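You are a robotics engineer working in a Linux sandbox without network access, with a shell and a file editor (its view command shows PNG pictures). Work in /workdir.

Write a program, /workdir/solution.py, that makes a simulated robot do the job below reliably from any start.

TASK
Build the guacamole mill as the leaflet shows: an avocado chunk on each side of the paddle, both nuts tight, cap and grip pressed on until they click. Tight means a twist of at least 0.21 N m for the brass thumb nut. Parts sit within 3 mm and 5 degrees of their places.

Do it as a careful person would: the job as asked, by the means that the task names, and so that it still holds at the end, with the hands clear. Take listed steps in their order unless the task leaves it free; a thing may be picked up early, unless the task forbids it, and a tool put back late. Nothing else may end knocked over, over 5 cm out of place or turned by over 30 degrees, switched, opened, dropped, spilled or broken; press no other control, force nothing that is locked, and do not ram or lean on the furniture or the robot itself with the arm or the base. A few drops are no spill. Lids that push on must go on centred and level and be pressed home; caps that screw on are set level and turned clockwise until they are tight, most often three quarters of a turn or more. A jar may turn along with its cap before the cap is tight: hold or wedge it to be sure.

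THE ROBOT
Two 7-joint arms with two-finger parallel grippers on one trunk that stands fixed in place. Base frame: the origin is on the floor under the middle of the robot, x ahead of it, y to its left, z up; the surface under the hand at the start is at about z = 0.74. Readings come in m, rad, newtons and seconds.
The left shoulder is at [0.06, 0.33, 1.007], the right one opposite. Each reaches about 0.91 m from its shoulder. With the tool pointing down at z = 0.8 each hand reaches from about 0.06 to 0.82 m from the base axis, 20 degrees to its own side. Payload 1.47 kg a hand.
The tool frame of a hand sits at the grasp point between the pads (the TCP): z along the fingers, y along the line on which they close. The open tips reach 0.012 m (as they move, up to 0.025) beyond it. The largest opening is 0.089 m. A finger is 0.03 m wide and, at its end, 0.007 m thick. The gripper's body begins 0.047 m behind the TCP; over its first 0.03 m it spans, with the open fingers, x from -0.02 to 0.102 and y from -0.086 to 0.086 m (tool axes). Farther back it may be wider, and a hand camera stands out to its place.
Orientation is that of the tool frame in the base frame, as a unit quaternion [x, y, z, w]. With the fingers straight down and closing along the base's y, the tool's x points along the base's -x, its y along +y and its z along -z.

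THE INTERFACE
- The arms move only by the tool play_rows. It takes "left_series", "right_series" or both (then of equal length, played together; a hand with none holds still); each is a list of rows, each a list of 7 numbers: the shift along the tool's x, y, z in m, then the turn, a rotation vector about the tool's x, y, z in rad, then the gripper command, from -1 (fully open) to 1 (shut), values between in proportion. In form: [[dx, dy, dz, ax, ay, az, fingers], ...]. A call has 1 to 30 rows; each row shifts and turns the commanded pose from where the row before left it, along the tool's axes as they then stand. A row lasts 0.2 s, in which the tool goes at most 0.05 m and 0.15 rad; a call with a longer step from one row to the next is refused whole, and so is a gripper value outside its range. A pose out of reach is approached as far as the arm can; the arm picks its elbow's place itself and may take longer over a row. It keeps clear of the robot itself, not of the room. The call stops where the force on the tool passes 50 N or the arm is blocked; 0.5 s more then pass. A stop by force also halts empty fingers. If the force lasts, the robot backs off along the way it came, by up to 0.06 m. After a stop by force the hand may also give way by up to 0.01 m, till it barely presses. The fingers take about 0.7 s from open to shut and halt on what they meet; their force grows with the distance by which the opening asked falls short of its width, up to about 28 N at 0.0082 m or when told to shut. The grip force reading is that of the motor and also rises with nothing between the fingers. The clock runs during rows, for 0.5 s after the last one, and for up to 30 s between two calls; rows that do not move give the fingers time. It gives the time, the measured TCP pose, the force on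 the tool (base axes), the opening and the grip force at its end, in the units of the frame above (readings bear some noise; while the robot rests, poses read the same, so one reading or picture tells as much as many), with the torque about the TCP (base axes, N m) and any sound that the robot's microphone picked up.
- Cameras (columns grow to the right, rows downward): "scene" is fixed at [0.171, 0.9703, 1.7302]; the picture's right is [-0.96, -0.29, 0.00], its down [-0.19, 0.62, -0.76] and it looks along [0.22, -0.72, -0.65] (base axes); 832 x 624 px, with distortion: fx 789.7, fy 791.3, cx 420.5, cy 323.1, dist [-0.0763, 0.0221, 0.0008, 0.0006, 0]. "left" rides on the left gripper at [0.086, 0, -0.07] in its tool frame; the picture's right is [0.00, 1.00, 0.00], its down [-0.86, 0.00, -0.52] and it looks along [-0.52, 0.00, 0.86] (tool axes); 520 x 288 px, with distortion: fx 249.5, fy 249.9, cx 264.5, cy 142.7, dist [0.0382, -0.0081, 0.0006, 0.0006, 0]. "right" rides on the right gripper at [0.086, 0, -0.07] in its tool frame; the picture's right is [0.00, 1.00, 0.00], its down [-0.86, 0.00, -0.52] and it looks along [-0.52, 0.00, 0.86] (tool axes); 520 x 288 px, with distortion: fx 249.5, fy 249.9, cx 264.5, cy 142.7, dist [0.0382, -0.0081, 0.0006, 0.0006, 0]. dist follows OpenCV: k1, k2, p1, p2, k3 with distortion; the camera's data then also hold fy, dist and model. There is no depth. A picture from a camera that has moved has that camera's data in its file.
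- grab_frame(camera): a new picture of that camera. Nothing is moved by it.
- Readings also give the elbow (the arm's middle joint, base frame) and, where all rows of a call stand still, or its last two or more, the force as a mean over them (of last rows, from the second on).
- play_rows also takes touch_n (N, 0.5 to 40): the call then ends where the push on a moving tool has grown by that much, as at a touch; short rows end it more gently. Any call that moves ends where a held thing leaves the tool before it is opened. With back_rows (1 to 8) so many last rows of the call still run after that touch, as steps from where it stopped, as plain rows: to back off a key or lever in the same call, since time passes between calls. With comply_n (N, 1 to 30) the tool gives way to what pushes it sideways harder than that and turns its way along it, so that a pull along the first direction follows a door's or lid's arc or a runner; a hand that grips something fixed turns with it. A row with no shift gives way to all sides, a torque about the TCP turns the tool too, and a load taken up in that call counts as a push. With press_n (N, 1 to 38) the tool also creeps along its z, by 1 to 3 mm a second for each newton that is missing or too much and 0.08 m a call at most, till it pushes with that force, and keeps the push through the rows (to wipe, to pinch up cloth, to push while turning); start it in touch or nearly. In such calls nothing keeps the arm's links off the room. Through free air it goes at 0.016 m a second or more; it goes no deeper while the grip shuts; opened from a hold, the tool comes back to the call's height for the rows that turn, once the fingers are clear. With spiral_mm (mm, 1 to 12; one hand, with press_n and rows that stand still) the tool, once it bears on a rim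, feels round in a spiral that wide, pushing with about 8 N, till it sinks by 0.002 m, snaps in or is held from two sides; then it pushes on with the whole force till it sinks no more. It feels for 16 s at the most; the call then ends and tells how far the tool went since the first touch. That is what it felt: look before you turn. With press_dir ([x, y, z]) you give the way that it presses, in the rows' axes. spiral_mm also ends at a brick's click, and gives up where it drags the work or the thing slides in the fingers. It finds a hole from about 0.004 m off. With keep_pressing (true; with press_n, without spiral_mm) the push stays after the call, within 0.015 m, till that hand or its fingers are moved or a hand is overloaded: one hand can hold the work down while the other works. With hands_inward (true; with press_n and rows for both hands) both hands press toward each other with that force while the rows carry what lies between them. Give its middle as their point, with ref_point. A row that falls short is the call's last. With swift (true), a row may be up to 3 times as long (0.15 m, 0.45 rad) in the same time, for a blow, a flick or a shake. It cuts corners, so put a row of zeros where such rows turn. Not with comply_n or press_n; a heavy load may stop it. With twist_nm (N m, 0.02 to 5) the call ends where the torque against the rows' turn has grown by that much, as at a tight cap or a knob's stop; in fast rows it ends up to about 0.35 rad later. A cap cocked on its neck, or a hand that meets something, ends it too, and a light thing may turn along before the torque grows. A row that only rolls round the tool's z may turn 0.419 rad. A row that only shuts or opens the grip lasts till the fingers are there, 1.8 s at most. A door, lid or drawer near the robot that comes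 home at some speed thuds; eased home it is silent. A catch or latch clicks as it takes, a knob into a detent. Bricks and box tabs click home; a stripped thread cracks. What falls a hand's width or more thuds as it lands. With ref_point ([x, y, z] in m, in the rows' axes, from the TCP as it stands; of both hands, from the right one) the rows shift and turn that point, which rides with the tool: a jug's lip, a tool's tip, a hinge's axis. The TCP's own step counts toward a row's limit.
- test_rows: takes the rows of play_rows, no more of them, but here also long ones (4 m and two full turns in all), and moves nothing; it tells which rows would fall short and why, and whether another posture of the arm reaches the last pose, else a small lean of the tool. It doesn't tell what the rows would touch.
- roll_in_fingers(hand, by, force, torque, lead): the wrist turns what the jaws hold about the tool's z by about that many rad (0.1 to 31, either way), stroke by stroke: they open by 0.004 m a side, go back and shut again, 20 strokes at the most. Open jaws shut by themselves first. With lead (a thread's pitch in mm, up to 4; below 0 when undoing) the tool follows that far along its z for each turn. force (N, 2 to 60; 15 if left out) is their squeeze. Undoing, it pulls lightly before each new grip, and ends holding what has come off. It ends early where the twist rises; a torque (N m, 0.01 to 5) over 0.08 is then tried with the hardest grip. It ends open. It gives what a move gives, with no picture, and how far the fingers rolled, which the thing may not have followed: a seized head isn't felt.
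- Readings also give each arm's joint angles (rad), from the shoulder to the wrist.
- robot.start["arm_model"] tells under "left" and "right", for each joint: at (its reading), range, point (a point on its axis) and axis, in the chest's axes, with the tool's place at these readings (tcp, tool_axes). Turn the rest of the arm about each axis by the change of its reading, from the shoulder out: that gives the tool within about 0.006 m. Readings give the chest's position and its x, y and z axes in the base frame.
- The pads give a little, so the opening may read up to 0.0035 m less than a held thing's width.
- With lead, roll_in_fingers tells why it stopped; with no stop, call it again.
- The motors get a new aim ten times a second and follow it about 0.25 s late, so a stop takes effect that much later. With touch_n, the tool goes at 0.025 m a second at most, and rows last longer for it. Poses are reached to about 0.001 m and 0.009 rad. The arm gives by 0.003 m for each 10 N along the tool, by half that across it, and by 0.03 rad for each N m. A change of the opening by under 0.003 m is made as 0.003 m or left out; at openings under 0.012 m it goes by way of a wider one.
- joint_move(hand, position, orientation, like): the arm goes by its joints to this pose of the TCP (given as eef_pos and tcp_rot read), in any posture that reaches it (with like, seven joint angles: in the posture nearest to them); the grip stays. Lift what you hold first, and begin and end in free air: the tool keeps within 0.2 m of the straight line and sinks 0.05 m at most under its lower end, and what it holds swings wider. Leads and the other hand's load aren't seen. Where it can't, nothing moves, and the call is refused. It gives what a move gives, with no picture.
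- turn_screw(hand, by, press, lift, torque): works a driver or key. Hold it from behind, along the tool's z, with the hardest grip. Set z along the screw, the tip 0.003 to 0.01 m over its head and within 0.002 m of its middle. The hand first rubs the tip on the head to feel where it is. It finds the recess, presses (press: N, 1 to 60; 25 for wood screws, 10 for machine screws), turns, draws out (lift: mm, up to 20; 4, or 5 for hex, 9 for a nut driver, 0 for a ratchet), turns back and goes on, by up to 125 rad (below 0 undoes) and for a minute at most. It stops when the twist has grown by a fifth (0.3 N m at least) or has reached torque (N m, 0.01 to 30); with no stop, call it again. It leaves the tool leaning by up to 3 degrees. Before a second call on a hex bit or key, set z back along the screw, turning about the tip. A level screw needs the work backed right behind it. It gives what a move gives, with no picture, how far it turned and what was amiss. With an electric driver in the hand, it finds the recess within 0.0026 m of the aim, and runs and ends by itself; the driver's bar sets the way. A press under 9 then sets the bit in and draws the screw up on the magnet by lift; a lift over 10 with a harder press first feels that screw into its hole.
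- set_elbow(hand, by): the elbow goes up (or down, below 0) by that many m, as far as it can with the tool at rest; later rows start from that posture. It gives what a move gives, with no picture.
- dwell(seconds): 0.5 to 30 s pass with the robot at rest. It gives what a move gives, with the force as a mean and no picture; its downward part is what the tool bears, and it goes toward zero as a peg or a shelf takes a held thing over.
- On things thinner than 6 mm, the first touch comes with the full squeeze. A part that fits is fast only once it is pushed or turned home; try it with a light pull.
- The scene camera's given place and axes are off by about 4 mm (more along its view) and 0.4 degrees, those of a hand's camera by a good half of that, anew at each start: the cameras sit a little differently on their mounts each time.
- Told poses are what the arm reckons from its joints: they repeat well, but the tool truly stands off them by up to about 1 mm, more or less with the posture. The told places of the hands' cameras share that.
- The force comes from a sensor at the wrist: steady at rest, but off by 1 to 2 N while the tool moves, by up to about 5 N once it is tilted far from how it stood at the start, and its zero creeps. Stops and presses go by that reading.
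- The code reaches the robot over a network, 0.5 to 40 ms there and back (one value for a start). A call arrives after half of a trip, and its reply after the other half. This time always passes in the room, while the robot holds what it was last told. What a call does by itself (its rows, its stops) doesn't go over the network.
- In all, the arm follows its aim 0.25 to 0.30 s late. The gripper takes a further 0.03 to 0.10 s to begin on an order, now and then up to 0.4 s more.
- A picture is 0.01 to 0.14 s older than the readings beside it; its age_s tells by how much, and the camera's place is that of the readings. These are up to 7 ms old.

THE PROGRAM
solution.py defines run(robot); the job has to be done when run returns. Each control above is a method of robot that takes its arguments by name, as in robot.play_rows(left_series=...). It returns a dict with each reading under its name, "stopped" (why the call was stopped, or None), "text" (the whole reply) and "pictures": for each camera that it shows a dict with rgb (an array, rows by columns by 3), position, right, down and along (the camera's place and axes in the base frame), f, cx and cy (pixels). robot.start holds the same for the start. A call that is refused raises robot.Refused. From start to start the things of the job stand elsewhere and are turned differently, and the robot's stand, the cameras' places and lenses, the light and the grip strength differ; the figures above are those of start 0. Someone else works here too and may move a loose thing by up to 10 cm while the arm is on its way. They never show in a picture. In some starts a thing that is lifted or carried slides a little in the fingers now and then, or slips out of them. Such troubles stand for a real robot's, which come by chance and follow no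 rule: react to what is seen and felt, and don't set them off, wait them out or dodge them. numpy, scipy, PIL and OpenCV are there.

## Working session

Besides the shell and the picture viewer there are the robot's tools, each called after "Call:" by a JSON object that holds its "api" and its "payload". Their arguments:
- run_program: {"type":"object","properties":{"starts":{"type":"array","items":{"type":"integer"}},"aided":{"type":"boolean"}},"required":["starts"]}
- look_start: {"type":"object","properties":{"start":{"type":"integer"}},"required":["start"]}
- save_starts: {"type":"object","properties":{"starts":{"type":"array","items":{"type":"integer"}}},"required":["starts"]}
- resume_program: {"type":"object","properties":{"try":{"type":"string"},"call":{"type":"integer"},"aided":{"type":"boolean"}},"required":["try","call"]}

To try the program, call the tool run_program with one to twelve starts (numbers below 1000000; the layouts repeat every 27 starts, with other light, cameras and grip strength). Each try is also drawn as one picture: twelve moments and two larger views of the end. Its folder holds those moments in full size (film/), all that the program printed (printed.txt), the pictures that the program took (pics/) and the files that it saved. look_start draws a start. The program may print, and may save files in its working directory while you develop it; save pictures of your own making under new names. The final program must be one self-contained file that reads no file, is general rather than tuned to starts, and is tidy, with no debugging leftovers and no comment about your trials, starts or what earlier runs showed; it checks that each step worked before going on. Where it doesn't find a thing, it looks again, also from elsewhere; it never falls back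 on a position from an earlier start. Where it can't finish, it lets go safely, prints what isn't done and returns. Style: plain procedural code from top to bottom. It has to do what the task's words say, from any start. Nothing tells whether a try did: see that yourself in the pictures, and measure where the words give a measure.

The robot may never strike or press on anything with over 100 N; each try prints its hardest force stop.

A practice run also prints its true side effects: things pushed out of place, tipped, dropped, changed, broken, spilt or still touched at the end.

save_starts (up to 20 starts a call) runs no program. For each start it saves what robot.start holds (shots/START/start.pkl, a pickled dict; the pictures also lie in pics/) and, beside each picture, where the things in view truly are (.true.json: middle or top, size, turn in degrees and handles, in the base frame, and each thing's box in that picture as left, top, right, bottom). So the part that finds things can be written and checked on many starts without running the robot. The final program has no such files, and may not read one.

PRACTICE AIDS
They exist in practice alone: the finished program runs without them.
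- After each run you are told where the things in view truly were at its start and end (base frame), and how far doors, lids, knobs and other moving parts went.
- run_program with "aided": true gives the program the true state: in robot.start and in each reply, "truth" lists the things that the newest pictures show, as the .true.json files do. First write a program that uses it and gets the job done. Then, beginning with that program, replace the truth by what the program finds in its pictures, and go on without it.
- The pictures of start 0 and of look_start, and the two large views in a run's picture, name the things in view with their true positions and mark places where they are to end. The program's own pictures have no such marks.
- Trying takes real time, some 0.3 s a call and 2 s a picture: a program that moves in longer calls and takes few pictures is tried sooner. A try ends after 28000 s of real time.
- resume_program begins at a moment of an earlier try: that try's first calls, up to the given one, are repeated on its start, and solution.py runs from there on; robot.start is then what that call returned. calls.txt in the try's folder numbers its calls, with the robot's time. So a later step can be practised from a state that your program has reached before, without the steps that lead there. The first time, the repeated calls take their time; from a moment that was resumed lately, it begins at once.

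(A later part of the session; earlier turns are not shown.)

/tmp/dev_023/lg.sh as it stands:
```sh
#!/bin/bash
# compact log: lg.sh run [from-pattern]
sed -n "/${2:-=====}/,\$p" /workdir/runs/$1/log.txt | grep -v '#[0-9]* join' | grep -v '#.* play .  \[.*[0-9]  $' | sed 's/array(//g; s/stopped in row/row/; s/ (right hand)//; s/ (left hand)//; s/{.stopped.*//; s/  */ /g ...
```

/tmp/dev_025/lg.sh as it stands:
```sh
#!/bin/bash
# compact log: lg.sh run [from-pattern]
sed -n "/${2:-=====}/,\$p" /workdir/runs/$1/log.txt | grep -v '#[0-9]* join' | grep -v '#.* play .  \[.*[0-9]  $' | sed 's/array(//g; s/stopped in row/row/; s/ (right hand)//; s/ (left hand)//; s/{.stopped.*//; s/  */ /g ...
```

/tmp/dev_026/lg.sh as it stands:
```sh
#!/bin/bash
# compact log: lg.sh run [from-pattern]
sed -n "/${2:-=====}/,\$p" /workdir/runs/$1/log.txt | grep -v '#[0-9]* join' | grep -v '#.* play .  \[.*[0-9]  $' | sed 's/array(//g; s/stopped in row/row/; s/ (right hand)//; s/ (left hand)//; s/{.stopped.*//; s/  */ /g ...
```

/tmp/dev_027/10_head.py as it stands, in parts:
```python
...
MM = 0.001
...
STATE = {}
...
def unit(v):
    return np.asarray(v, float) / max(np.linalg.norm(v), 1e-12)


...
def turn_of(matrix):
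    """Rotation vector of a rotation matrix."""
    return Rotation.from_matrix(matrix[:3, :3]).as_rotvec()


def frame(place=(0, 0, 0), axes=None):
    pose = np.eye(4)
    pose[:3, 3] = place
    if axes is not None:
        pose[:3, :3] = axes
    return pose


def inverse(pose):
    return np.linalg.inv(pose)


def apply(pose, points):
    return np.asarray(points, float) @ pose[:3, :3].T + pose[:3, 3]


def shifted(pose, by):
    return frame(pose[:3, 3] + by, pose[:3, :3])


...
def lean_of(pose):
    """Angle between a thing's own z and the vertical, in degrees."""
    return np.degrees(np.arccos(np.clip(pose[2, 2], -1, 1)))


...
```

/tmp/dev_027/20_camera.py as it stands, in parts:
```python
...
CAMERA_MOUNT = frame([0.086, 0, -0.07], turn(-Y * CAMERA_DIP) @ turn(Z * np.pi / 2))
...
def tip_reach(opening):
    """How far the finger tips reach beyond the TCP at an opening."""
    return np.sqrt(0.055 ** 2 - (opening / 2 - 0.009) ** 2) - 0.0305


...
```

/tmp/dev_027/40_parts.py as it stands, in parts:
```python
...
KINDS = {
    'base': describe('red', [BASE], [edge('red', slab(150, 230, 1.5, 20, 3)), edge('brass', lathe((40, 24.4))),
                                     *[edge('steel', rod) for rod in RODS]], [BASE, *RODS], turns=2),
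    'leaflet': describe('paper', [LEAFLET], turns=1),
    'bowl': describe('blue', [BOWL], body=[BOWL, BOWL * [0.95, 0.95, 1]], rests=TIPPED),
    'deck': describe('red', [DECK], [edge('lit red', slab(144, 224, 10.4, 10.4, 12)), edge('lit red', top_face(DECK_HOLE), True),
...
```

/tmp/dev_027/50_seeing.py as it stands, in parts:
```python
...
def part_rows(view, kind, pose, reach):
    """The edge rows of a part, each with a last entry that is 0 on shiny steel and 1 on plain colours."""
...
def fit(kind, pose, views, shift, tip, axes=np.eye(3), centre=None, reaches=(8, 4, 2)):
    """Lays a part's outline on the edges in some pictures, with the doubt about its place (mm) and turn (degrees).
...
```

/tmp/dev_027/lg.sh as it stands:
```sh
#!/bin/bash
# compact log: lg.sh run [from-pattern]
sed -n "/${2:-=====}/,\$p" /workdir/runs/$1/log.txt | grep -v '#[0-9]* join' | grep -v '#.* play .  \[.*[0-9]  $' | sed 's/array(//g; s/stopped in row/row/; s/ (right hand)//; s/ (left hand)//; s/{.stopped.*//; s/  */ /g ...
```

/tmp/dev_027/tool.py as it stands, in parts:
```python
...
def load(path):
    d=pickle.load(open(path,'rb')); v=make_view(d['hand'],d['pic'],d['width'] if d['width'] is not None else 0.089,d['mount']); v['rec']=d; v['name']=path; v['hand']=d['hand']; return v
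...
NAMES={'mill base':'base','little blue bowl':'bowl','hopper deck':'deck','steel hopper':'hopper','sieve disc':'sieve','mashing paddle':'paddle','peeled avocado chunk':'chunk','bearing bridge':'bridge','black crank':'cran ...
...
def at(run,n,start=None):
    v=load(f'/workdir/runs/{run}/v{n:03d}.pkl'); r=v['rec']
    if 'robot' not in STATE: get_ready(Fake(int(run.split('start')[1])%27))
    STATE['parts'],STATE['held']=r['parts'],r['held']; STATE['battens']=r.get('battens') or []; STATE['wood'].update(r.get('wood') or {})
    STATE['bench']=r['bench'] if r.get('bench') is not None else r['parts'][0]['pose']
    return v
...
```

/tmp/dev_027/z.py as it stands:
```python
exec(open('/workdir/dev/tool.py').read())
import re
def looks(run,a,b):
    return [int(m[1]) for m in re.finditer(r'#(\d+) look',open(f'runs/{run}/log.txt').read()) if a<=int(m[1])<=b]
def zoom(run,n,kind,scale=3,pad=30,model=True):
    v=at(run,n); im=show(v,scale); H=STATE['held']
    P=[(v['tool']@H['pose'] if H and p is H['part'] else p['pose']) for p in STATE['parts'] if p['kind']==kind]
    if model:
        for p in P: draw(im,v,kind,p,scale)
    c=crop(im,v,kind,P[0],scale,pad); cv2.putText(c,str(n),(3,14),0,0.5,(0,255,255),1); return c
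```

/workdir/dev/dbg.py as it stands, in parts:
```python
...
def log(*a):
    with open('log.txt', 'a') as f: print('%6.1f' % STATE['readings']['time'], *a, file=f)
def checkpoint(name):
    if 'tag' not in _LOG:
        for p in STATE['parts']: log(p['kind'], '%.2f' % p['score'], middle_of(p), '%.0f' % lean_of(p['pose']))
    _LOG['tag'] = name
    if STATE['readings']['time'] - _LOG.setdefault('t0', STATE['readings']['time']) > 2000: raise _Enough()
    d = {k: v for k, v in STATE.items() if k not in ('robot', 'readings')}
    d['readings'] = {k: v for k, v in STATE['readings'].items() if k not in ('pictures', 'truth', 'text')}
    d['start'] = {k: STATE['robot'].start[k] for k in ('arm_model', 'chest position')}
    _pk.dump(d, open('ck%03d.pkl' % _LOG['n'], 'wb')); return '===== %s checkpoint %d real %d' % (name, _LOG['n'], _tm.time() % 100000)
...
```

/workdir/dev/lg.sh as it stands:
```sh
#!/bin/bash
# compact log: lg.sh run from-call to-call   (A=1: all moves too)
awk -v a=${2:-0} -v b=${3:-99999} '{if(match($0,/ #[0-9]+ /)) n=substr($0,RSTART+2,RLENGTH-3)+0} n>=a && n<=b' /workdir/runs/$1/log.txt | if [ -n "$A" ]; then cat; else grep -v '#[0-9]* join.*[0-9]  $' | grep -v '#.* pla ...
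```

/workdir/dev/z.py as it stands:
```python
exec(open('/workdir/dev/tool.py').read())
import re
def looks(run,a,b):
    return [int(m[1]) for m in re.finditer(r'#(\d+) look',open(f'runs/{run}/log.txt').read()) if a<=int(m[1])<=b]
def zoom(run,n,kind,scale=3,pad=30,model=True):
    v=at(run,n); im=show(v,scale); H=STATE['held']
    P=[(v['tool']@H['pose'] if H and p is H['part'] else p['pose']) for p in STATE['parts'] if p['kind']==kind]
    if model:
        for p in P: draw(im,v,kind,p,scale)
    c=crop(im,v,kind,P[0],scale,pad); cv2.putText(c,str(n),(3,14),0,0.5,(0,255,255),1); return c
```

```bash
cd /workdir; A=1 W=260 dev/lg.sh 027_start167 619 650 | grep -v look; echo; A=1 W=200 dev/lg.sh 027_start167 702 795 | grep -v "look\|line"
```

```text
1346.3 measure deck 0.89 [ 0.4636 -0.0519 0.8488] [ 0.0007 -0.0003 -0. ] -179.7
1346.3 measure bridge 0.45 [ 0.4635 -0.0513 0.9206] [-0.0008 -0. -0. ] 0.5
1346.3 measure crank 0.65 [ 0.4631 -0.0517 0.9555] [ 0.0003 -0.0003 -0. ] -0.3
1346.3 measure cap 0.76 [ 0.4624 -0.0528 0.9675] [-0.0009 0.0003 0. ] -89.5
1346.3 off cap 0.0008 0.0
1346.3 ===== grip checkpoint 619
1349.6 #620 join l [0.2599 0.5604 1.1405] F [0.3, -1.2, 0.0] T [0.21, 0.05, -0.01] w 0.0257 0.0 
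1352.4 #621 join r [ 0.2987 -0.2276 1.008 ] F [0.2, 0.3, -1.0] T [0.0, -0.03, -0.03] w 0.0319 0.1 
1358.9 #622 play r {'touch_n': 8} [ 0.2986 -0.2276 0.8574] F [0.4, 0.4, -1.3] T [0.0, 0.01, -0.02] w 0.0319 0.1 
1361.2 #624 play r [ 0.298 -0.2279 1.0072] F [0.5, 0.6, -1.4] T [-0.02, 0.02, -0.01] w 0.0319 0.1 
1363.3 #625 join r [ 0.3042 -0.1788 0.9981] F [0.7, 0.6, -0.4] T [-0.12, 0.1, -0.03] w 0.0319 0.1 
1369.8 #626 play r {'touch_n': 8} [ 0.3029 -0.1797 0.8536] F [0.5, 0.7, -0.4] T [-0.14, 0.07, -0.03] w 0.0319 0.1 
1370.5 #627 play r {'touch_n': 8} [ 0.3034 -0.1792 0.8493] F [0.5, 0.3, -0.4] T [-0.09, 0.08, -0.02] w 0.0319 0.2 
1370.5 hole grip facing -0.54 0.56 40
1370.5 way round grip [ 0.2985 -0.1906 0.7646] 90 [-0.645 -0.7642 0.002 ] -130
1370.5 plan left 6.04 0.048 tool lean 30
1374.2 #629 join r [ 0.2602 -0.3497 1.1402] F [0.6, 0.6, -0.8] T [-0.11, 0.08, -0.02] w 0.0319 0.1 
1374.2 #630 joint_move REFUSED the robot refused a call: it found no way there; nothing moved
1381.1 #631 play l [0.5141 0.1816 1.0912] F [0.7, -3.0, 1.4] T [0.38, 0.12, 0.0] w 0.0257 0.1 
1385.4 #632 play l [ 0.3449 -0.157 1.0083] F [-0.6, -2.5, 0.5] T [0.32, -0.05, 0.05] w 0.0257 0.1 {'left hand out of reach, approached as far as the arm can': 'row 19 (row 19: the arm would meet the other arm; short by 0.015 m and 0.017 rad)'}
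1385.4 SETBACK the left hand was short of its goal
1385.4 ===== grip checkpoint 634
1389.3 #635 join l [0.2594 0.5601 1.14 ] F [0.8, -1.1, 0.2] T [0.19, 0.13, 0.0] w 0.0257 0.0 
1392.1 #636 join r [ 0.2989 -0.2278 1.008 ] F [0.1, 0.3, -1.5] T [0.0, -0.04, -0.02] w 0.0319 0.1 
1398.7 #637 play r {'touch_n': 8} [ 0.2985 -0.2283 0.8639] F [0.4, 0.5, -1.3] T [-0.01, 0.02, -0.02] w 0.0319 0.0 
1399.4 #638 play r {'touch_n': 8} [ 0.2988 -0.2281 0.8588] F [0.4, 0.4, -1.3] T [0.0, 0.01, 0.0] w 0.0319 0.1 
1401.9 #640 play r [ 0.2984 -0.2292 1.0096] F [0.3, 0.3, -1.4] T [0.03, 0.0, 0.0] w 0.0319 0.0 
1404.0 #641 join r [ 0.3044 -0.1797 0.9984] F [0.2, 0.4, -0.4] T [-0.11, 0.03, -0.02] w 0.0319 0.1 
1410.5 #642 play r {'touch_n': 8} [ 0.3035 -0.1802 0.8542] F [0.4, 0.3, -0.2] T [-0.07, 0.06, -0.03] w 0.0319 0.1 
1411.2 #643 play r {'touch_n': 8} [ 0.3037 -0.18 0.8489] F [0.2, 0.4, -0.3] T [-0.09, 0.03, -0.02] w 0.0319 0.0 
1411.2 hole grip facing -0.55 0.61 44
1411.2 way round grip [ 0.2985 -0.1909 0.7646] 90 [-0.6425 -0.7663 0.0007] -130
1411.2 plan left 6.04 0.048 tool lean 30
1415.0 #645 join r [ 0.2594 -0.3503 1.1404] F [0.4, 0.6, -0.5] T [-0.12, 0.06, -0.02] w 0.0319 0.1 
1418.1 #646 join l [ 0.4258 -0.0524 1.0563] F [-0.2, -1.0, -0.2] T [0.12, -0.05, 0.06] w 0.0257 0.1 
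1418.1 measure deck 0.89 [ 0.4635 -0.052 0.8488] [ 0.0007 -0.0001 -0. ] -179.7
1418.1 measure bridge 0.42 [ 0.4634 -0.0514 0.9206] [-0.0008 -0. -0. ] 0.6
1418.1 measure crank 0.64 [ 0.4629 -0.0518 0.9555] [-0.0001 0. -0. ] -0.2
1418.1 #648 joint_move REFUSED the robot refused a call: it found no way there; nothing moved
1421.0 #649 play l [ 0.3302 -0.1774 1.0088] F [-0.5, -2.0, 0.4] T [0.27, -0.04, 0.07] w 0.0257 0.1 {'left hand out of reach, approached as far as the arm can': 'row 10 (row 10: the arm would meet the other arm; short by 0.019 m and 0.07 rad)'}
1421.0 SETBACK the left hand was short of its goal

1530.6 ===== grip checkpoint 702
1534.1 #703 join l [0.2601 0.5611 1.14 ] F [0.4, -0.6, 0.2] T [0.11, 0.08, 0.0] w 0.0257 0.1 
1536.9 #704 join r [ 0.2989 -0.2282 1.0083] F [0.6, 0.2, -1.7] T [0.06, 0.03, 0.0] w 0.0319 0.0 
1543.5 #705 play r {'touch_n': 8} [ 0.2988 -0.229 0.8637] F [0.4, 0.1, -2.0] T [0.07, 0.02, -0.02] w 0.0319 0.1 
1544.2 #706 play r {'touch_n': 8} [ 0.2984 -0.2288 0.8594] F [0.6, 0.1, -1.5] T [0.05, 0.04, 0.0] w 0.0319 0.0 
1547.0 #708 play r [ 0.2984 -0.2289 1.0094] F [0.3, -0.1, -1.6] T [0.09, 0.0, -0.01] w 0.0319 0.1 
1549.1 #709 join r [ 0.3041 -0.1787 0.9986] F [0.8, 0.3, -0.6] T [-0.06, 0.11, -0.03] w 0.0319 0.0 
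1555.6 #710 play r {'touch_n': 8} [ 0.3034 -0.1796 0.8539] F [0.6, 0.4, -0.2] T [-0.09, 0.1, -0.02] w 0.0319 0.0 
1556.3 #711 play r {'touch_n': 8} [ 0.3037 -0.1793 0.8496] F [0.7, 0.2, -0.6] T [-0.07, 0.12, -0.03] w 0.0319 0.0 
1556.3 hole grip facing -0.55 0.59 40
1556.3 way round grip [ 0.2985 -0.1905 0.7645] 90 [-0.6487 -0.761 -0.0028] -130
1564.4 #713 play r [ 0.3032 -0.1797 0.9997] F [0.9, 0.4, -0.2] T [-0.09, 0.11, -0.01] w 0.0319 0.1 
1566.4 #714 join r [ 0.2983 -0.2277 1.0076] F [0.4, -0.1, -1.5] T [0.09, 0.01, -0.02] w 0.0319 0.0 
1573.0 #715 play r {'touch_n': 8} [ 0.2985 -0.2278 0.8638] F [0.5, 0.2, -1.2] T [0.02, 0.03, 0.01] w 0.0319 0.0 
1573.7 #716 play r {'touch_n': 8} [ 0.2981 -0.2281 0.8591] F [0.4, -0.1, -1.4] T [0.08, 0.0, -0.02] w 0.0319 0.0 
1576.3 #718 play r [ 0.2981 -0.2286 1.0093] F [0.4, 0.1, -1.8] T [0.09, 0.01, -0.02] w 0.0319 0.1 
1578.4 #719 join r [ 0.3036 -0.1789 0.9988] F [0.7, 0.3, -0.5] T [-0.07, 0.09, -0.03] w 0.0319 0.1 
1584.9 #720 play r {'touch_n': 8} [ 0.3029 -0.1798 0.8533] F [0.6, 0.3, -0.3] T [-0.1, 0.09, -0.01] w 0.0319 0.0 
1585.6 #721 play r {'touch_n': 8} [ 0.3031 -0.1795 0.8497] F [0.7, 0.2, -0.6] T [-0.07, 0.11, -0.01] w 0.0319 0.0 
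1585.6 hole grip facing -0.54 0.64 46
1585.6 way round grip [ 0.2983 -0.1907 0.7646] 90 [-0.6471 -0.7624 -0. ] -130
1585.6 aside grip right 7.24 0.048
1592.9 #723 play r [ 0.3031 -0.1801 0.9989] F [0.6, 0.4, -0.6] T [-0.11, 0.08, -0.03] w 0.0319 0.0 
1593.8 #724 join r [ 0.2953 -0.1936 0.9898] F [0.7, 0.2, -0.8] T [-0.08, 0.11, -0.03] w 0.0319 0.0 
1600.3 #725 play r {'touch_n': 8} [ 0.2955 -0.194 0.8454] F [0.7, 0.4, -0.9] T [-0.1, 0.12, -0.02] w 0.0319 0.2 
1601.1 #726 play r {'touch_n': 8} [ 0.2954 -0.1939 0.8412] F [0.8, 0.3, -0.5] T [-0.09, 0.1, -0.01] w 0.0319 0.1 
1602.0 #727 play r [ 0.2954 -0.1939 0.8412] F [0.8, 0.4, -0.6] T [-0.09, 0.11, -0.01] w 0.048 0.0 
1602.0 hover grip 1.0 [ 0.0001 -0. -0. ] 90
1603.0 #729 play r [ 0.2956 -0.1941 0.8259] F [0.8, 0.2, -0.4] T [-0.06, 0.11, -0.01] w 0.048 0.1 
1604.9 #730 play r {'touch_n': 4} [ 0.2956 -0.1939 0.8003] F [0.6, 0.3, -0.8] T [-0.08, 0.08, -0.02] w 0.048 0.0 
1606.8 #731 play r {'touch_n': 4} [ 0.2953 -0.194 0.7799] F [0.8, 0.3, -0.7] T [-0.07, 0.12, -0.04] w 0.048 0.1 
1607.9 #732 play r [ 0.2954 -0.1941 0.7801] F [0.7, 0.2, -0.7] T [-0.08, 0.09, -0.02] w 0.0257 22.9 
1607.9 in hand 0.92 [-0.0002 0. -0.001 ] [-0.0061 -0.0688 -0.0665]
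1609.3 #734 play r [ 0.296 -0.194 0.7934] F [0.4, 0.2, -1.3] T [-0.08, 0.07, -0.03] w 0.0257 22.5 
1610.6 #735 play r [ 0.2953 -0.1943 0.8408] F [0.8, 0.2, -0.9] T [-0.08, 0.1, -0.01] w 0.0257 23.1 
1612.5 #736 play r [ 0.2954 -0.1946 0.9159] F [0.6, 0.3, -1.0] T [-0.08, 0.08, -0.02] w 0.0257 23.2 
1615.2 #737 join r [ 0.6452 -0.4138 0.9039] F [0.8, 0.2, -1.1] T [-0.06, 0.1, -0.02] w 0.0257 22.9 
1616.3 #738 play r [ 0.645 -0.4133 0.83 ] F [0.9, 0.2, -0.7] T [-0.07, 0.13, -0.01] w 0.0257 23.3 
1616.3 in hand 0.95 [0.0001 0. 0.0003] [ 0.0084 0.0584 -0.0467]
1616.3 in hand 0.92 [-0.0001 0.0001 0.0005] [ 0.006 0.1051 -0.0663]
1619.5 #740 play r {'touch_n': 8} [ 0.6449 -0.4135 0.7802] F [0.7, 0.3, -0.8] T [-0.08, 0.09, -0.01] w 0.0257 22.6 
1621.5 #741 play r {'touch_n': 4} [ 0.645 -0.4134 0.7682] F [1.2, 0.1, -0.3] T [-0.06, 0.1, -0.02] w 0.0257 23.3 row 7: TOUCH 
1621.5 height 0.0002 [0.0001 0.0003] True
1622.6 #742 play r [ 0.6449 -0.4134 0.7682] F [0.7, 0.3, -0.6] T [-0.07, 0.09, -0.02] w 0.0344 0.0 
1624.1 #743 play r [ 0.6446 -0.4134 0.7881] F [0.7, 0.3, -1.0] T [-0.09, 0.1, -0.01] w 0.0344 0.1 
1625.3 #744 play r [ 0.6444 -0.4131 0.8281] F [0.7, 0.3, -0.9] T [-0.09, 0.11, -0.01] w 0.0344 0.1 
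1625.3 ===== grip checkpoint 744
1627.5 #745 join r [ 0.6126 -0.3988 0.8463] F [2.2, 2.4, -0.2] T [-0.34, 0.27, -0.25] w 0.0344 0.0 
1630.2 #747 join r [ 0.644 -0.4306 0.8362] F [0.8, 0.3, -0.7] T [-0.08, 0.09, -0.01] w 0.0344 0.1 
1630.2 hole grip facing -0.57 0.3 27
1630.2 way round grip [ 0.6447 -0.418 0.7527] 90 [0.0128 0.9999 0.0003] 89
1630.2 plan right 4.23 0.048 tool lean 30
1634.1 #749 join r [ 0.4245 -0.0518 1.0566] F [1.8, 2.2, -0.5] T [-0.32, 0.17, -0.19] w 0.0344 0.1 
1634.1 measure deck 0.88 [ 0.4632 -0.0513 0.8487] [ 0.0014 0.0006 -0. ] -179.6
1634.1 measure bridge 0.34 [ 0.4631 -0.0507 0.9205] [-0.0007 -0. -0. ] 0.5
1634.1 measure crank 0.65 [ 0.4621 -0.0509 0.9554] [-0.0012 0.0002 -0. ] 0.6
1636.2 #751 join r [ 0.6454 -0.4149 0.8323] F [1.4, 1.1, 0.9] T [-0.1, 0.21, -0.11] w 0.0344 0.0 
1637.1 #752 play r [ 0.6447 -0.4141 0.8317] F [1.2, 1.7, 0.4] T [-0.21, 0.18, -0.09] w 0.0477 0.0 
1637.1 hover grip 0.95 [-0. 0. -0.] 90
1638.1 #754 play r [ 0.6448 -0.414 0.8177] F [1.3, 1.5, 0.4] T [-0.17, 0.18, -0.1] w 0.0477 0.1 
1640.0 #755 play r {'touch_n': 4} [ 0.6447 -0.4142 0.7919] F [1.2, 1.1, 0.8] T [-0.09, 0.2, -0.09] w 0.0477 0.0 
1642.0 #756 play r {'touch_n': 4} [ 0.6452 -0.4145 0.7724] F [1.3, 1.1, 0.3] T [-0.14, 0.19, -0.12] w 0.0477 0.1 
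1643.1 #757 play r [ 0.645 -0.4146 0.7721] F [1.3, 1.3, 0.4] T [-0.17, 0.2, -0.11] w 0.0257 23.1 
1643.1 in hand 0.75 [-0.0002 -0. -0.0012] [0.0035 0.075 0.0416]
1644.4 #759 play r [ 0.6451 -0.4146 0.7847] F [1.4, 1.5, 0.3] T [-0.18, 0.21, -0.11] w 0.0257 22.8 
1645.7 #760 play r [ 0.6449 -0.4144 0.8314] F [1.3, 1.3, 0.1] T [-0.17, 0.2, -0.12] w 0.0257 22.6 
1648.9 #761 play r [ 0.6441 -0.4144 1.0564] F [1.3, 1.2, 0.2] T [-0.16, 0.19, -0.08] w 0.0257 22.9 
1651.5 #762 join r [ 0.4627 -0.1354 1.0665] F [0.9, 0.9, -2.3] T [0.17, 0.02, 0.04] w 0.0257 22.7 
1653.0 #763 play r {'touch_n': 8} [ 0.4628 -0.1352 1.0413] F [0.8, 1.0, -2.0] T [0.12, 0.01, 0.04] w 0.0257 22.4 
1653.0 in hand 0.84 [ 0.0001 -0.0001 0.0004] [ 0.0551 -0.522 -0.0259]
1653.0 in hand 0.83 [ 0.0005 -0.0001 0.0003] [ 0.0593 -2.4475 -0.028 ]
1655.2 #765 play r {'touch_n': 8} [ 0.4628 -0.1352 1.0119] F [0.8, 1.0, -2.0] T [0.12, 0.0, 0.03] w 0.0257 23.3 
1656.1 #766 play r [ 0.463 -0.1351 1.0089] F [0.9, 0.9, -1.9] T [0.13, 0.02, 0.06] w 0.0257 23.1 
1656.8 #767 play r [ 0.4627 -0.1351 1.0064] F [0.6, 0.8, -1.8] T [0.11, -0.01, 0.02] w 0.0257 22.7 
1657.6 #768 play r [ 0.4627 -0.1351 1.0059] F [0.6, 0.7, -2.0] T [0.16, 0.0, 0.02] w 0.0257 23.1 
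1660.3 #769 play r {'touch_n': 4} [ 0.4635 -0.1357 0.9839] F [1.0, 0.6, 0.7] T [0.16, 0.01, 0.05] w 0.0257 23.2 
1660.3 height 0.0019 [ 0.0007 -0.0004] False
1661.2 #770 play r [ 0.4631 -0.1357 0.9829] F [0.9, 1.0, -2.0] T [0.15, 0.03, 0.04] w 0.0344 0.1 
1662.5 #771 play r [ 0.463 -0.1356 1.0033] F [0.5, 0.7, -2.1] T [0.19, 0.0, 0.0] w 0.0344 0.2 
1663.4 #772 play r [ 0.4631 -0.1364 1.0418] F [0.5, 0.8, -2.0] T [0.17, -0.01, 0.01] w 0.0344 0.0 
1663.4 ===== grip checkpoint 772
1664.9 #773 play r [ 0.463 -0.1362 1.1168] F [0.7, 0.9, -2.1] T [0.17, 0.01, 0.02] w 0.0344 0.0 
1667.4 #774 join r [ 0.4258 -0.0504 1.107 ] F [2.1, 2.2, -0.7] T [-0.31, 0.19, -0.18] w 0.0344 0.1 
1668.3 #775 play r [ 0.4261 -0.0504 1.0562] F [1.8, 2.1, -1.0] T [-0.31, 0.16, -0.19] w 0.0344 0.2 
1668.3 measure deck 0.91 [ 0.4633 -0.0514 0.8487] [ 0.0008 -0.0001 -0. ] -179.5
1668.3 measure bridge 0.56 [ 0.4632 -0.0508 0.9205] [-0.0007 -0. -0. ] 0.7
1668.3 measure crank 0.57 [ 0.4627 -0.0516 0.9554] [ 0.0005 -0.0005 0. ] 0.2
1668.3 measure grip 0.93 [ 0.4632 -0.115 0.9636] [-0.0005 -0.0004 0. ] -89.8
1672.3 #777 join r [ 0.3988 -0.1073 1.053 ] F [4.0, 6.8, 0.2] T [-0.01, 0.03, -1.05] w 0.0344 0.0 
1675.8 #778 play r {'touch_n': 8} [ 0.3995 -0.1075 0.9785] F [3.8, 6.7, 0.4] T [-0.01, 0.05, -1.04] w 0.0344 0.0 
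1677.0 #779 play r [ 0.3995 -0.1075 0.9784] F [3.9, 6.6, 0.3] T [-0.01, 0.05, -1.03] w 0.0577 0.1 
1678.1 #780 play r [ 0.4225 -0.1072 0.9786] F [3.9, 6.5, 0.1] T [-0.01, 0.02, -1.02] w 0.0577 0.0 
1678.8 #781 play r [ 0.4222 -0.1072 0.9786] F [3.9, 6.5, 0.1] T [0.0, 0.03, -1.01] w 0.0577 0.1 
1681.1 #782 play r {'touch_n': 2.5} [ 0.4501 -0.1071 0.9783] F [3.9, 6.8, 0.3] T [-0.01, 0.05, -1.06] w 0.0577 0.0 
1686.7 #784 play r [ 0.449 -0.1074 0.9777] F [3.8, 6.5, 0.0] T [-0.02, 0.05, -1.02] w 0.0477 22.9 {'heard': 'snap'}
1687.8 #785 play r [ 0.449 -0.1073 0.9777] F [3.8, 6.6, 0.0] T [-0.03, 0.05, -1.03] w 0.0477 22.7 
1688.7 #787 play r [ 0.449 -0.1073 0.9777] F [3.7, 6.5, 0.4] T [-0.03, 0.06, -1.03] w 0.0577 0.0 
1691.2 #788 play r [ 0.3995 -0.1073 0.9777] F [4.1, 6.7, 0.3] T [-0.01, 0.04, -1.05] w 0.0577 0.1 
1691.2 ===== crank checkpoint 788
1692.8 #789 play r [ 0.3993 -0.1074 1.0525] F [3.8, 6.4, 0.0] T [-0.02, 0.01, -1.03] w 0.0577 0.1 
1695.1 #790 join r [ 0.426 -0.0509 1.0561] F [1.7, 2.0, -0.7] T [-0.28, 0.16, -0.17] w 0.0577 0.1 
1695.1 measure deck 0.91 [ 0.463 -0.0514 0.8487] [ 0.0005 0. -0. ] -179.5
1695.1 measure bridge 0.53 [ 0.4631 -0.0508 0.9205] [-0.0006 -0. -0. ] 0.8
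1695.1 measure crank 0.59 [ 0.4624 -0.0516 0.9553] [-0.0002 -0.0001 0. ] 0.5
1695.1 off crank 0.0011 0.3
1695.1 ===== grip checkpoint 791
1696.2 #792 join r [ 0.4257 -0.0505 1.0564] F [2.1, 2.3, -0.9] T [-0.32, 0.19, -0.2] w 0.0577 0.2 
1696.2 measure deck 0.91 [ 0.4632 -0.0516 0.8487] [ 0.0007 -0.0003 -0. ] -179.6
1696.2 measure bridge 0.57 [ 0.4631 -0.0511 0.9205] [-0.0007 -0. -0. ] 0.5
1696.2 measure crank 0.6 [ 0.4625 -0.0517 0.9553] [0.0001 0.0001 0. ] 0.4
1696.2 measure grip 0.89 [ 0.4634 -0.1146 0.9636] [0.0002 0.0005 0. ] -89.6
1696.2 off grip 0.0005 0.0
1698.5 #794 join r [ 0.2601 -0.35 1.14 ] F [0.9, 0.4, -0.8] T [-0.09, 0.13, -0.02] w 0.0577 0.0 
1700.2 #795 join l [0.2597 0.5606 1.1404] F [0.2, -1.0, 0.5] T [0.19, 0.05, 0.01] w 0.0257 0.0 
```

```bash
cd /workdir; cat > /tmp/n6.py <<'P'
exec(open('/workdir/dev/z.py').read())
out=[]
for run in sorted(os.path.basename(r) for r in glob.glob('/workdir/runs/02[3567]_*')):
    L=open(f'/workdir/runs/{run}/log.txt').read().splitlines(); ref=None
    for i,l in enumerate(L[:-2]):
        m=re.search(r'#(\d+) look',l)
        if m and 'in hand' in L[i+1]:
            n=int(m[1]); two='in hand' in L[i+2]
            r=pickle.load(open(f'/workdir/runs/{run}/v{n:03d}.pkl','rb')); H=r['held']; k=H['part']['kind']
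            p=r['pic']; tool=frame(p['position'],np.array([p['right'],p['down'],p['along']]).T)@inverse(CAMERA_MOUNT)
            b=KINDS[k]['body']; c=apply(tool@H['pose'],(b.min(0)+b.max(0))/2)
            T=[t for t in r['truth'] or [] if NAMES.get(t['name'])==k]
            t=min(T,key=lambda t:np.linalg.norm(c-t['centre'])) if T else None
            if t is None or np.linalg.norm(c-t['centre'])>0.05: ref=None if not two else ref; continue
            e=(np.array(t['centre'])-c)*1000
            if not two: ref=e; continue
            out.append((run,n,k,e,t['tilt'],lean_of(tool@H['pose']),ref))
            if ref is not None and (abs(e[2]-ref[2])>2.2 or abs(min(t['tilt'],180-t['tilt'])-min(lean_of(tool@H['pose']),180-lean_of(tool@H['pose'])))>3):
                print(run,n,k,'err',e.round(1),'ref',ref.round(1),'tilt',t['tilt'],round(lean_of(tool@H['pose'])),'|',re.sub(' +',' ',L[i+1][15:]),'|',re.sub(' +',' ',L[i+2][15:]))
pickle.dump(out,open('/tmp/holds.pkl','wb')); print(len(out))
P
python3 /tmp/n6.py | cut -c1-260
```

```text
023_start57 73 long spacer err [-0.1  1.3 -0.7] ref [ 0.6 -0.3 -0.4] tilt 175 1 | 0.9 [ 0.0003 -0. 0. ] [ 0.0144 -0.2453 -0.003 ] | 0.91 [0.0019 0. 0.0004] [ 0.0917 -1.2058 -0.0045]
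023_start65 494 nut err [-1.4  1.  -2.4] ref [-0.2 -0.2 -2.7] tilt 5 0 | 0.54 [-0.0007 0.0001 -0.0003] [-0.044 1.4432 0.0291] | 0.57 [-0.0019 0.0001 -0.0037] [-0.03 4.4838 0.0108]
023_start65 518 nut err [0.2 1.4 0.1] ref [ 0.3 -0.5  0.5] tilt 7 0 | 0.8 [ 0.0001 -0. 0.0002] [-0.0014 1.1488 0.0006] | 0.77 [ 0.0009 -0.0001 -0.0005] [-0.0128 3.6413 -0.0222]
023_start68 362 bridge err [ 0.4 -1.1 -4.9] ref [ 1.1 -0.7  0.1] tilt 2 1 | 0.78 [-0.0002 0.0002 -0.0018] [-0.0189 -0.7785 -0.0665] | 0.83 [-0.001 0.0002 -0.0001] [-0.0426 -0.8956 -0.034 ]
023_start68 661 nut err [ 0.7  1.1 -3.1] ref [ 1.1 -3.1 -0.7] tilt 147 0 | 0.14 [-0.0001 0. -0.0013] [ 0.0055 1.2861 -0.0002] | 0.67 [ 0.0006 0. -0.0039] [-0.0404 -8.1361 0.0102]
023_start68 663 nut err [-0.1  0.2  0.7] ref [ 1.1 -3.1 -0.7] tilt 139 0 | 0.69 [ 0.0001 0. -0. ] [-0.0368 -0.2713 0.0097] | 0.69 [ 0.0005 0.0001 -0.0001] [-0.0398 -1.0024 0.0464]
023_start68 687 nut err [ 3.3 -1.6  5.1] ref [ 0.4 -0.1 -0.1] tilt 172 0 | 0.86 [ 0.0002 -0. 0. ] [ 0.0146 0.3444 -0.0086] | 0.84 [ 0.0019 -0.0001 -0.0014] [-0.0187 0.4759 0.0018]
025_start113 377 chunk err [1.1 0.2 2.4] ref [2.2 0.5 0.2] tilt 5 0 | 0.74 [ 0.0002 -0.0002 0. ] [-0.0085 -0.3502 0.0783] | 0.68 [ 0.001 -0.0002 -0.0004] [ 0.0205 -2.5452 0.0894]
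025_start84 104 long spacer err [-0.3  1.  -1.3] ref [ 0.6 -0.9  0.3] tilt 174 0 | 0.25 [-0.0002 -0.0001 0.0001] [-0.0988 0.306 0.0085] | 0.25 [-0.0002 -0. 0.0002] [-0.1038 0.5569 0.0197]
025_start84 131 long spacer err [-0.2  0.5 -1.4] ref [ 0.6 -0.9  0.3] tilt 174 0 | 0.25 [-0.0001 -0.0001 0. ] [-0.0966 0.1674 0.0065] | 0.24 [-0.0001 0. 0.0002] [-0.0452 0.3718 0.0175]
025_start84 159 long spacer err [ 7.9 -7.6  2.5] ref [ 0.5  0.  -0.5] tilt 156 1 | 0.01 [0. 0. 0.0002] [-0.0026 -0.0306 0.0004] | 0.09 [-0.0011 0. -0.0042] [-0.0247 1.675 0.0014]
025_start84 162 long spacer err [ 8.  -7.7  2.3] ref [ 0.5  0.  -0.5] tilt 156 0 | 0.01 [0. 0. 0.0001] [ 0.0042 -0.0115 0.0006] | 0.09 [-0.0011 0. -0.0044] [-0.0161 1.6975 0.0033]
026_start113 140 bridge err [ 0.7 -0.9  2.8] ref [1.1 1.2 0.4] tilt 1 1 | 0.37 [-0.0001 0. 0.0003] [0.0247 0.2665 0.0582] | 0.34 [-0.0011 0. 0.0007] [0.0134 0.1944 0.0731]
026_start113 387 short spacer err [1.6 0.5 3.1] ref [1.6 1.  0.4] tilt 1 0 | 0.78 [ 0.0002 0.0003 -0. ] [ 0.2881 -0.2634 -0.0064] | 0.77 [ 0.0002 0.0003 -0. ] [ 0.2713 -0.337 -0.0151]
026_start113 492 nut err [1.9 0.2 3.1] ref [ 1.  -0.6  0.8] tilt 3 0 | 0.79 [-0.0001 -0.0001 0. ] [-0.2075 0.5807 -0.0145] | 0.71 [-0.0001 -0.0001 0. ] [-0.1858 1.7792 0.0013]
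026_start113 596 crank err [0.3 0.1 3.1] ref [1.5 1.4 0.4] tilt 0 0 | 0.32 [0. 0.0003 0.0001] [ 0.0954 -0.2898 -0.1735] | 0.34 [-0.0014 0.0001 0.0007] [ 0.1433 -4.2721 -0.4035]
026_start113 651 crank err [ 1.7 -0.5  3.5] ref [1.5 1.4 0.4] tilt 1 0 | 0.34 [-0.0001 -0.0002 0.0001] [-0.1318 0.3871 0.3404] | 0.33 [-0.0005 -0.0003 0.0005] [-0.1081 0.9654 0.2177]
026_start140 140 bridge err [-0.8  0.1 -7.1] ref [-0.5 -0.1 -0.1] tilt 4 0 | 0.32 [ 0.0003 -0.0002 -0.0023] [-0.0077 -2.1229 0.205 ] | 0.33 [-0. -0.0001 -0.0051] [-0.0115 -4.3999 0.2133]
026_start140 229 hopper err [-0.4 -0.5 -2.8] ref [ 0.6 -0.7  1.1] tilt 1 0 | 0.27 [-0.0007 0.0012 -0.0019] [ 0.8513 0.0008 -0.5332] | 0.5 [-0.0002 0.0009 -0.0042] [ 0.7139 -0.0315 -0.0772]
026_start140 328 chunk err [ 0.9  0.5 -4.3] ref [-0.3 -0.1 -0.6] tilt 0 0 | 0.68 [-0.0004 -0. -0.0027] [ 0.1414 -0.0145 -0.1248] | 0.72 [ 0.0011 -0.0001 -0.0038] [ 0.0622 -4.4024 0.0196]
026_start84 122 bowl err [-3.  -2.5  6. ] ref [-5.1  2.7  8.8] tilt 9 0 | 0.13 [0.0007 0.0001 0.0002] [ 0.1385 -0.4691 -0.1109] | 0.61 [0.0089 0.0026 0.0031] [ 2.4028 -9.4599 0.3725]
026_start84 126 bowl err [-2.1  1.6  3.9] ref [-5.1  2.7  8.8] tilt 1 0 | 0.6 [-0. 0. -0.] [ 0.025 0.0387 -0.0132] | 0.61 [ 0. -0. 0.] [ 0.0028 0.0232 -0.0034]
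026_start99 301 deck err [-1.8  0.7  9.3] ref [-1.   2.3  0.3] tilt 5 1 | 0.4 [-0.0002 0.0001 0.0005] [-0.0672 1.0309 -0.394 ] | 0.49 [ 0.0012 0.0002 -0. ] [ 0.6504 -1.978 -0.8612]
026_start99 346 deck err [-2.3  0.5  3.4] ref [-1.5  1.8  0.3] tilt 2 1 | 0.83 [0.0003 0. 0.0023] [ 1.3323 -1.2092 -0.2348] | 0.84 [-0.0002 -0.0006 0.0027] [ 1.1676 -1.0383 0.2306]
026_start99 393 deck err [-0.7 -0.2  3.6] ref [-1.3  2.9  0.2] tilt 2 0 | 0.8 [-0.0003 0.0001 0.0029] [-1.2748 1.2806 -0.3842] | 0.78 [-0.0003 0.0003 0.0033] [-0.7944 1.417 -0.2866]
026_start99 434 deck err [-1.4  0.2  2.4] ref [-2.1  1.9  0.1] tilt 1 0 | 0.83 [ 0.0001 -0.0001 0.0013] [ 0.9889 -0.3163 -0.1823] | 0.85 [-0.0003 -0.0006 0.0017] [ 0.8527 -0.2253 0.0951]
027_start108 69 long spacer err [-0.8  1.6 -1.1] ref [-0.4  1.3 -0.7] tilt 176 0 | 0.98 [ 0.0016 0.0001 -0.0001] [ 0.0733 -2.4301 0.0004] | 0.93 [ 0.0023 0.0001 -0.0003] [ 0.1026 -3.3917 -0.0008]
027_start108 252 sieve err [ 1.2  0.7 -6.1] ref [0.1 1.5 0.8] tilt 1 1 | 0.84 [-0.0011 -0. -0.0039] [-0.0822 0.3941 -0.0082] | 0.84 [-0.0006 -0. -0.0049] [-0.005 0.1963 0.0005]
027_start134 283 paddle err [ 0.1  0.4 -5.2] ref [-0.5  0.5  0.5] tilt 1 0 | 0.75 [-0.0037 0.0004 -0.0009] [ 0.2059 2.328 -0.1012] | 0.8 [ 0.0003 0.0002 -0.0075] [ 0.0679 -0.307 0.1204]
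027_start134 300 paddle err [-1.   0.1 -4.5] ref [-0.5  0.5  0.5] tilt 2 0 | 0.72 [ 0.0013 -0.0001 -0.0005] [-0.0987 -0.9058 -0.0648] | 0.77 [ 0.0051 0. -0.0059] [-0.023 -3.392 0.2537]
027_start167 166 deck err [0.2 0.1 2.2] ref [-0.2 -0.3 -0.1] tilt 0 1 | 0.72 [-0.0001 0.0001 0.0002] [ 0.1066 -0.0747 -0.1035] | 0.72 [-0.0002 0.0002 0.0002] [ 0.1736 -0.0046 -0.0585]
027_start167 483 nut err [ 0.6 -0.9  0.3] ref [ 0.2 -1.7  0.6] tilt 5 1 | 0.71 [-0. -0.0001 0.0001] [-0.1298 0.3028 -0.0003] | 0.71 [-0.0001 -0.0002 0.0002] [-0.1455 0.6376 -0.0026]
268
```

```bash
cd /workdir; cat > /tmp/n7.py <<'P'
exec(open('/workdir/dev/z.py').read())
def sharp(kind,pose,views):
    rows=np.vstack([part_rows(v,kind,pose,2) for v in views])
    if len(rows)<4: return 0
    o,s,p=rows[:,6:9].T
    return np.average(s*np.exp(-((o-np.clip(np.median(o),-.5,.5))/0.7)**2),weights=0.3+0.7*p)
R=[]
for run,n,kind,e,tilt,ln,ref in pickle.load(open('/tmp/holds.pkl','rb')):
    if ref is None or min(tilt,180-tilt)>12 and abs(tilt-ln)>12: continue
    view=at(run,n); held=STATE['held']; tool=view['tool']
    pads = apply(tool, Z * (tip_reach(held['width']) - 0.007))
    axes = np.c_[unit(np.cross(tool[:3, 1], Z)), tool[:3, 1], unit(np.cross(np.cross(tool[:3, 1], Z), tool[:3, 1]))]
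    roll = 4 if kind in ('bowl', 'hopper') else 0.4
    p0=tool@held['pose']; b=KINDS[kind]['body']; c=(b.min(0)+b.max(0))/2
    F=[fit(kind,shifted(p0,-Z*d*MM),[view],(0.3,0.2,0.6 if d==0 else 1.5),(roll,1,0.4),axes,pads,(5,3,2)) for d in (0,3,6,9,13)]+[fit(kind,p0,[view],(1,0.3,4),(roll,5,0.6),axes,pads,(16,10,6,3,2))]
    R.append((run,n,kind,e-ref,[((apply(p,c)-apply(p0,c))*1000,s,sharp(kind,p,[view]),np.degrees(np.linalg.norm(turn_of(p@inverse(p0))))) for p,s in F]))
pickle.dump(R,open('/tmp/holdfits.pkl','wb'))
for run,n,kind,t,F in R:
    best=max(range(6),key=lambda i:F[i][2])
    if t[2]<-2.5 or F[best][2]>F[0][2]+0.025 and abs(F[best][0][2]-F[0][0][2])>1.2:
        print(run[:3],run[9:],n,kind,'true %.1f'%t[2],' | '.join('%.1f s%.2f k%.2f r%.0f'%(f[0][2],f[1],f[2],f[3]) for f in F))
P
python3 /tmp/n7.py
```

```text
023 57 73 long spacer true -0.3 0.0 s0.85 k0.69 r0 | -1.8 s0.90 k0.77 r3 | -5.9 s0.53 k0.45 r1 | -8.9 s0.48 k0.42 r1 | -12.9 s0.45 k0.39 r1 | 0.3 s0.87 k0.72 r1
023 57 521 short spacer true 1.0 -0.1 s0.88 k0.77 r0 | -1.3 s0.91 k0.86 r1 | -2.3 s0.88 k0.81 r2 | -3.2 s0.89 k0.81 r2 | -9.0 s0.66 k0.49 r3 | -1.4 s0.90 k0.83 r1
023 65 400 bridge true -2.0 2.3 s0.84 k0.63 r1 | 2.5 s0.84 k0.65 r1 | 0.1 s0.75 k0.52 r1 | -1.1 s0.75 k0.30 r2 | -1.5 s0.77 k0.23 r2 | 4.2 s0.88 k0.72 r0
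023 65 494 nut true 0.3 -0.3 s0.60 k0.28 r0 | -1.9 s0.61 k0.40 r1 | -3.5 s0.60 k0.44 r2 | -5.1 s0.59 k0.43 r2 | -7.9 s0.53 k0.35 r3 | -3.5 s0.60 k0.44 r2
023 68 362 bridge true -5.0 -1.8 s0.78 k0.65 r1 | -2.4 s0.75 k0.64 r0 | -3.0 s0.74 k0.63 r0 | -3.5 s0.72 k0.60 r0 | -6.5 s0.69 k0.26 r1 | -0.1 s0.83 k0.43 r1
023 68 683 nut true 0.2 0.3 s0.33 k0.12 r0 | -4.7 s0.75 k0.60 r0 | -4.9 s0.75 k0.61 r0 | -5.1 s0.75 k0.62 r0 | -13.4 s0.05 k0.03 r0 | -5.1 s0.75 k0.61 r1
023 68 687 nut true 5.2 -0.7 s0.48 k0.21 r0 | -1.8 s0.72 k0.25 r1 | -2.8 s0.50 k0.28 r1 | -9.7 s0.08 k0.04 r0 | -13.8 s0.14 k0.06 r0 | -2.1 s0.74 k0.61 r7
025 113 343 chunk true 1.0 -0.5 s0.67 k0.44 r0 | -0.7 s0.71 k0.44 r0 | -4.1 s0.26 k0.17 r1 | -8.9 s0.18 k0.09 r0 | -11.8 s0.14 k0.03 r0 | -1.7 s0.69 k0.51 r7
025 113 723 bridge true -0.3 0.0 s0.43 k0.13 r1 | -1.4 s0.66 k0.32 r0 | -3.1 s0.43 k0.00 r0 | -8.1 s0.09 k0.01 r1 | -7.9 s0.28 k0.08 r2 | 0.1 s0.38 k0.13 r1
025 113 1219 bridge true 0.0 -0.0 s0.13 k0.14 r0 | -1.9 s0.32 k0.29 r1 | -3.1 s0.39 k0.41 r0 | -8.9 s0.01 k0.01 r0 | -7.4 s0.31 k0.11 r2 | -0.0 s0.13 k0.08 r1
025 113 1222 bridge true 0.0 -0.0 s0.40 k0.10 r1 | -1.9 s0.32 k0.15 r1 | -3.2 s0.39 k0.41 r0 | -9.0 s0.01 k0.00 r0 | -7.6 s0.30 k0.11 r2 | 0.0 s0.20 k0.11 r1
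025 84 104 long spacer true -1.6 -0.1 s0.89 k0.76 r1 | -1.8 s0.90 k0.81 r4 | -2.1 s0.72 k0.64 r1 | -8.9 s0.50 k0.43 r1 | -12.9 s0.48 k0.41 r1 | -1.8 s0.91 k0.90 r5
025 84 131 long spacer true -1.7 -0.1 s0.87 k0.75 r1 | -1.9 s0.93 k0.82 r4 | -2.3 s0.72 k0.61 r1 | -8.9 s0.50 k0.42 r1 | -12.9 s0.48 k0.40 r1 | -1.9 s0.92 k0.91 r6
025 84 320 long spacer true 0.7 -0.4 s0.51 k0.45 r0 | -0.7 s0.52 k0.47 r0 | -1.0 s0.51 k0.47 r1 | -8.2 s0.30 k0.04 r1 | -12.0 s0.29 k0.02 r1 | 3.9 s0.66 k0.56 r13
025 93 301 hopper true -0.9 0.7 s0.03 k0.02 r1 | -3.0 s0.03 k0.01 r1 | -3.2 s0.06 k0.07 r2 | -9.1 s0.01 k0.01 r0 | -13.2 s0.02 k0.00 r0 | 0.0 s0.00 k0.00 r0
026 140 140 bridge true -7.0 -2.4 s0.32 k0.20 r2 | -3.7 s0.34 k0.24 r3 | -5.1 s0.21 k0.06 r1 | -6.5 s0.15 k0.04 r0 | -12.3 s0.04 k0.02 r1 | -5.2 s0.33 k0.28 r4
026 140 229 hopper true -3.9 -2.1 s0.27 k0.23 r1 | -3.9 s0.49 k0.27 r1 | -3.5 s0.48 k0.23 r1 | -5.2 s0.32 k0.19 r1 | -10.2 s0.09 k0.05 r2 | -4.3 s0.50 k0.30 r1
026 140 328 chunk true -3.7 -2.7 s0.68 k0.41 r0 | -3.5 s0.71 k0.43 r0 | -4.1 s0.73 k0.40 r0 | -5.2 s0.48 k0.33 r0 | -11.5 s0.19 k0.04 r0 | -3.9 s0.72 k0.47 r4
026 84 122 bowl true -2.8 0.2 s0.13 k0.06 r1 | -2.3 s0.17 k0.08 r1 | -3.9 s0.17 k0.09 r2 | -4.9 s0.17 k0.09 r4 | -6.3 s0.17 k0.11 r6 | 3.3 s0.61 k0.44 r10
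026 84 126 bowl true -4.9 -0.0 s0.60 k0.44 r0 | -0.5 s0.60 k0.43 r1 | -0.7 s0.60 k0.41 r1 | -2.3 s0.28 k0.12 r5 | -4.5 s0.32 k0.13 r5 | 0.0 s0.61 k0.44 r0
027 108 252 sieve true -6.9 -3.9 s0.84 k0.68 r0 | -5.1 s0.84 k0.72 r0 | -5.2 s0.84 k0.72 r0 | -5.3 s0.84 k0.71 r0 | -7.7 s0.54 k0.33 r2 | -4.9 s0.84 k0.72 r0
027 134 283 paddle true -5.7 -1.0 s0.75 k0.25 r2 | -5.6 s0.82 k0.61 r1 | -7.2 s0.78 k0.62 r0 | -8.3 s0.82 k0.62 r0 | -10.1 s0.81 k0.60 r1 | -7.5 s0.80 k0.61 r0
027 134 300 paddle true -5.0 -0.5 s0.72 k0.30 r1 | -3.6 s0.79 k0.57 r2 | -5.3 s0.82 k0.63 r3 | -6.4 s0.78 k0.62 r3 | -13.1 s0.07 k0.06 r2 | -6.0 s0.77 k0.61 r3
```

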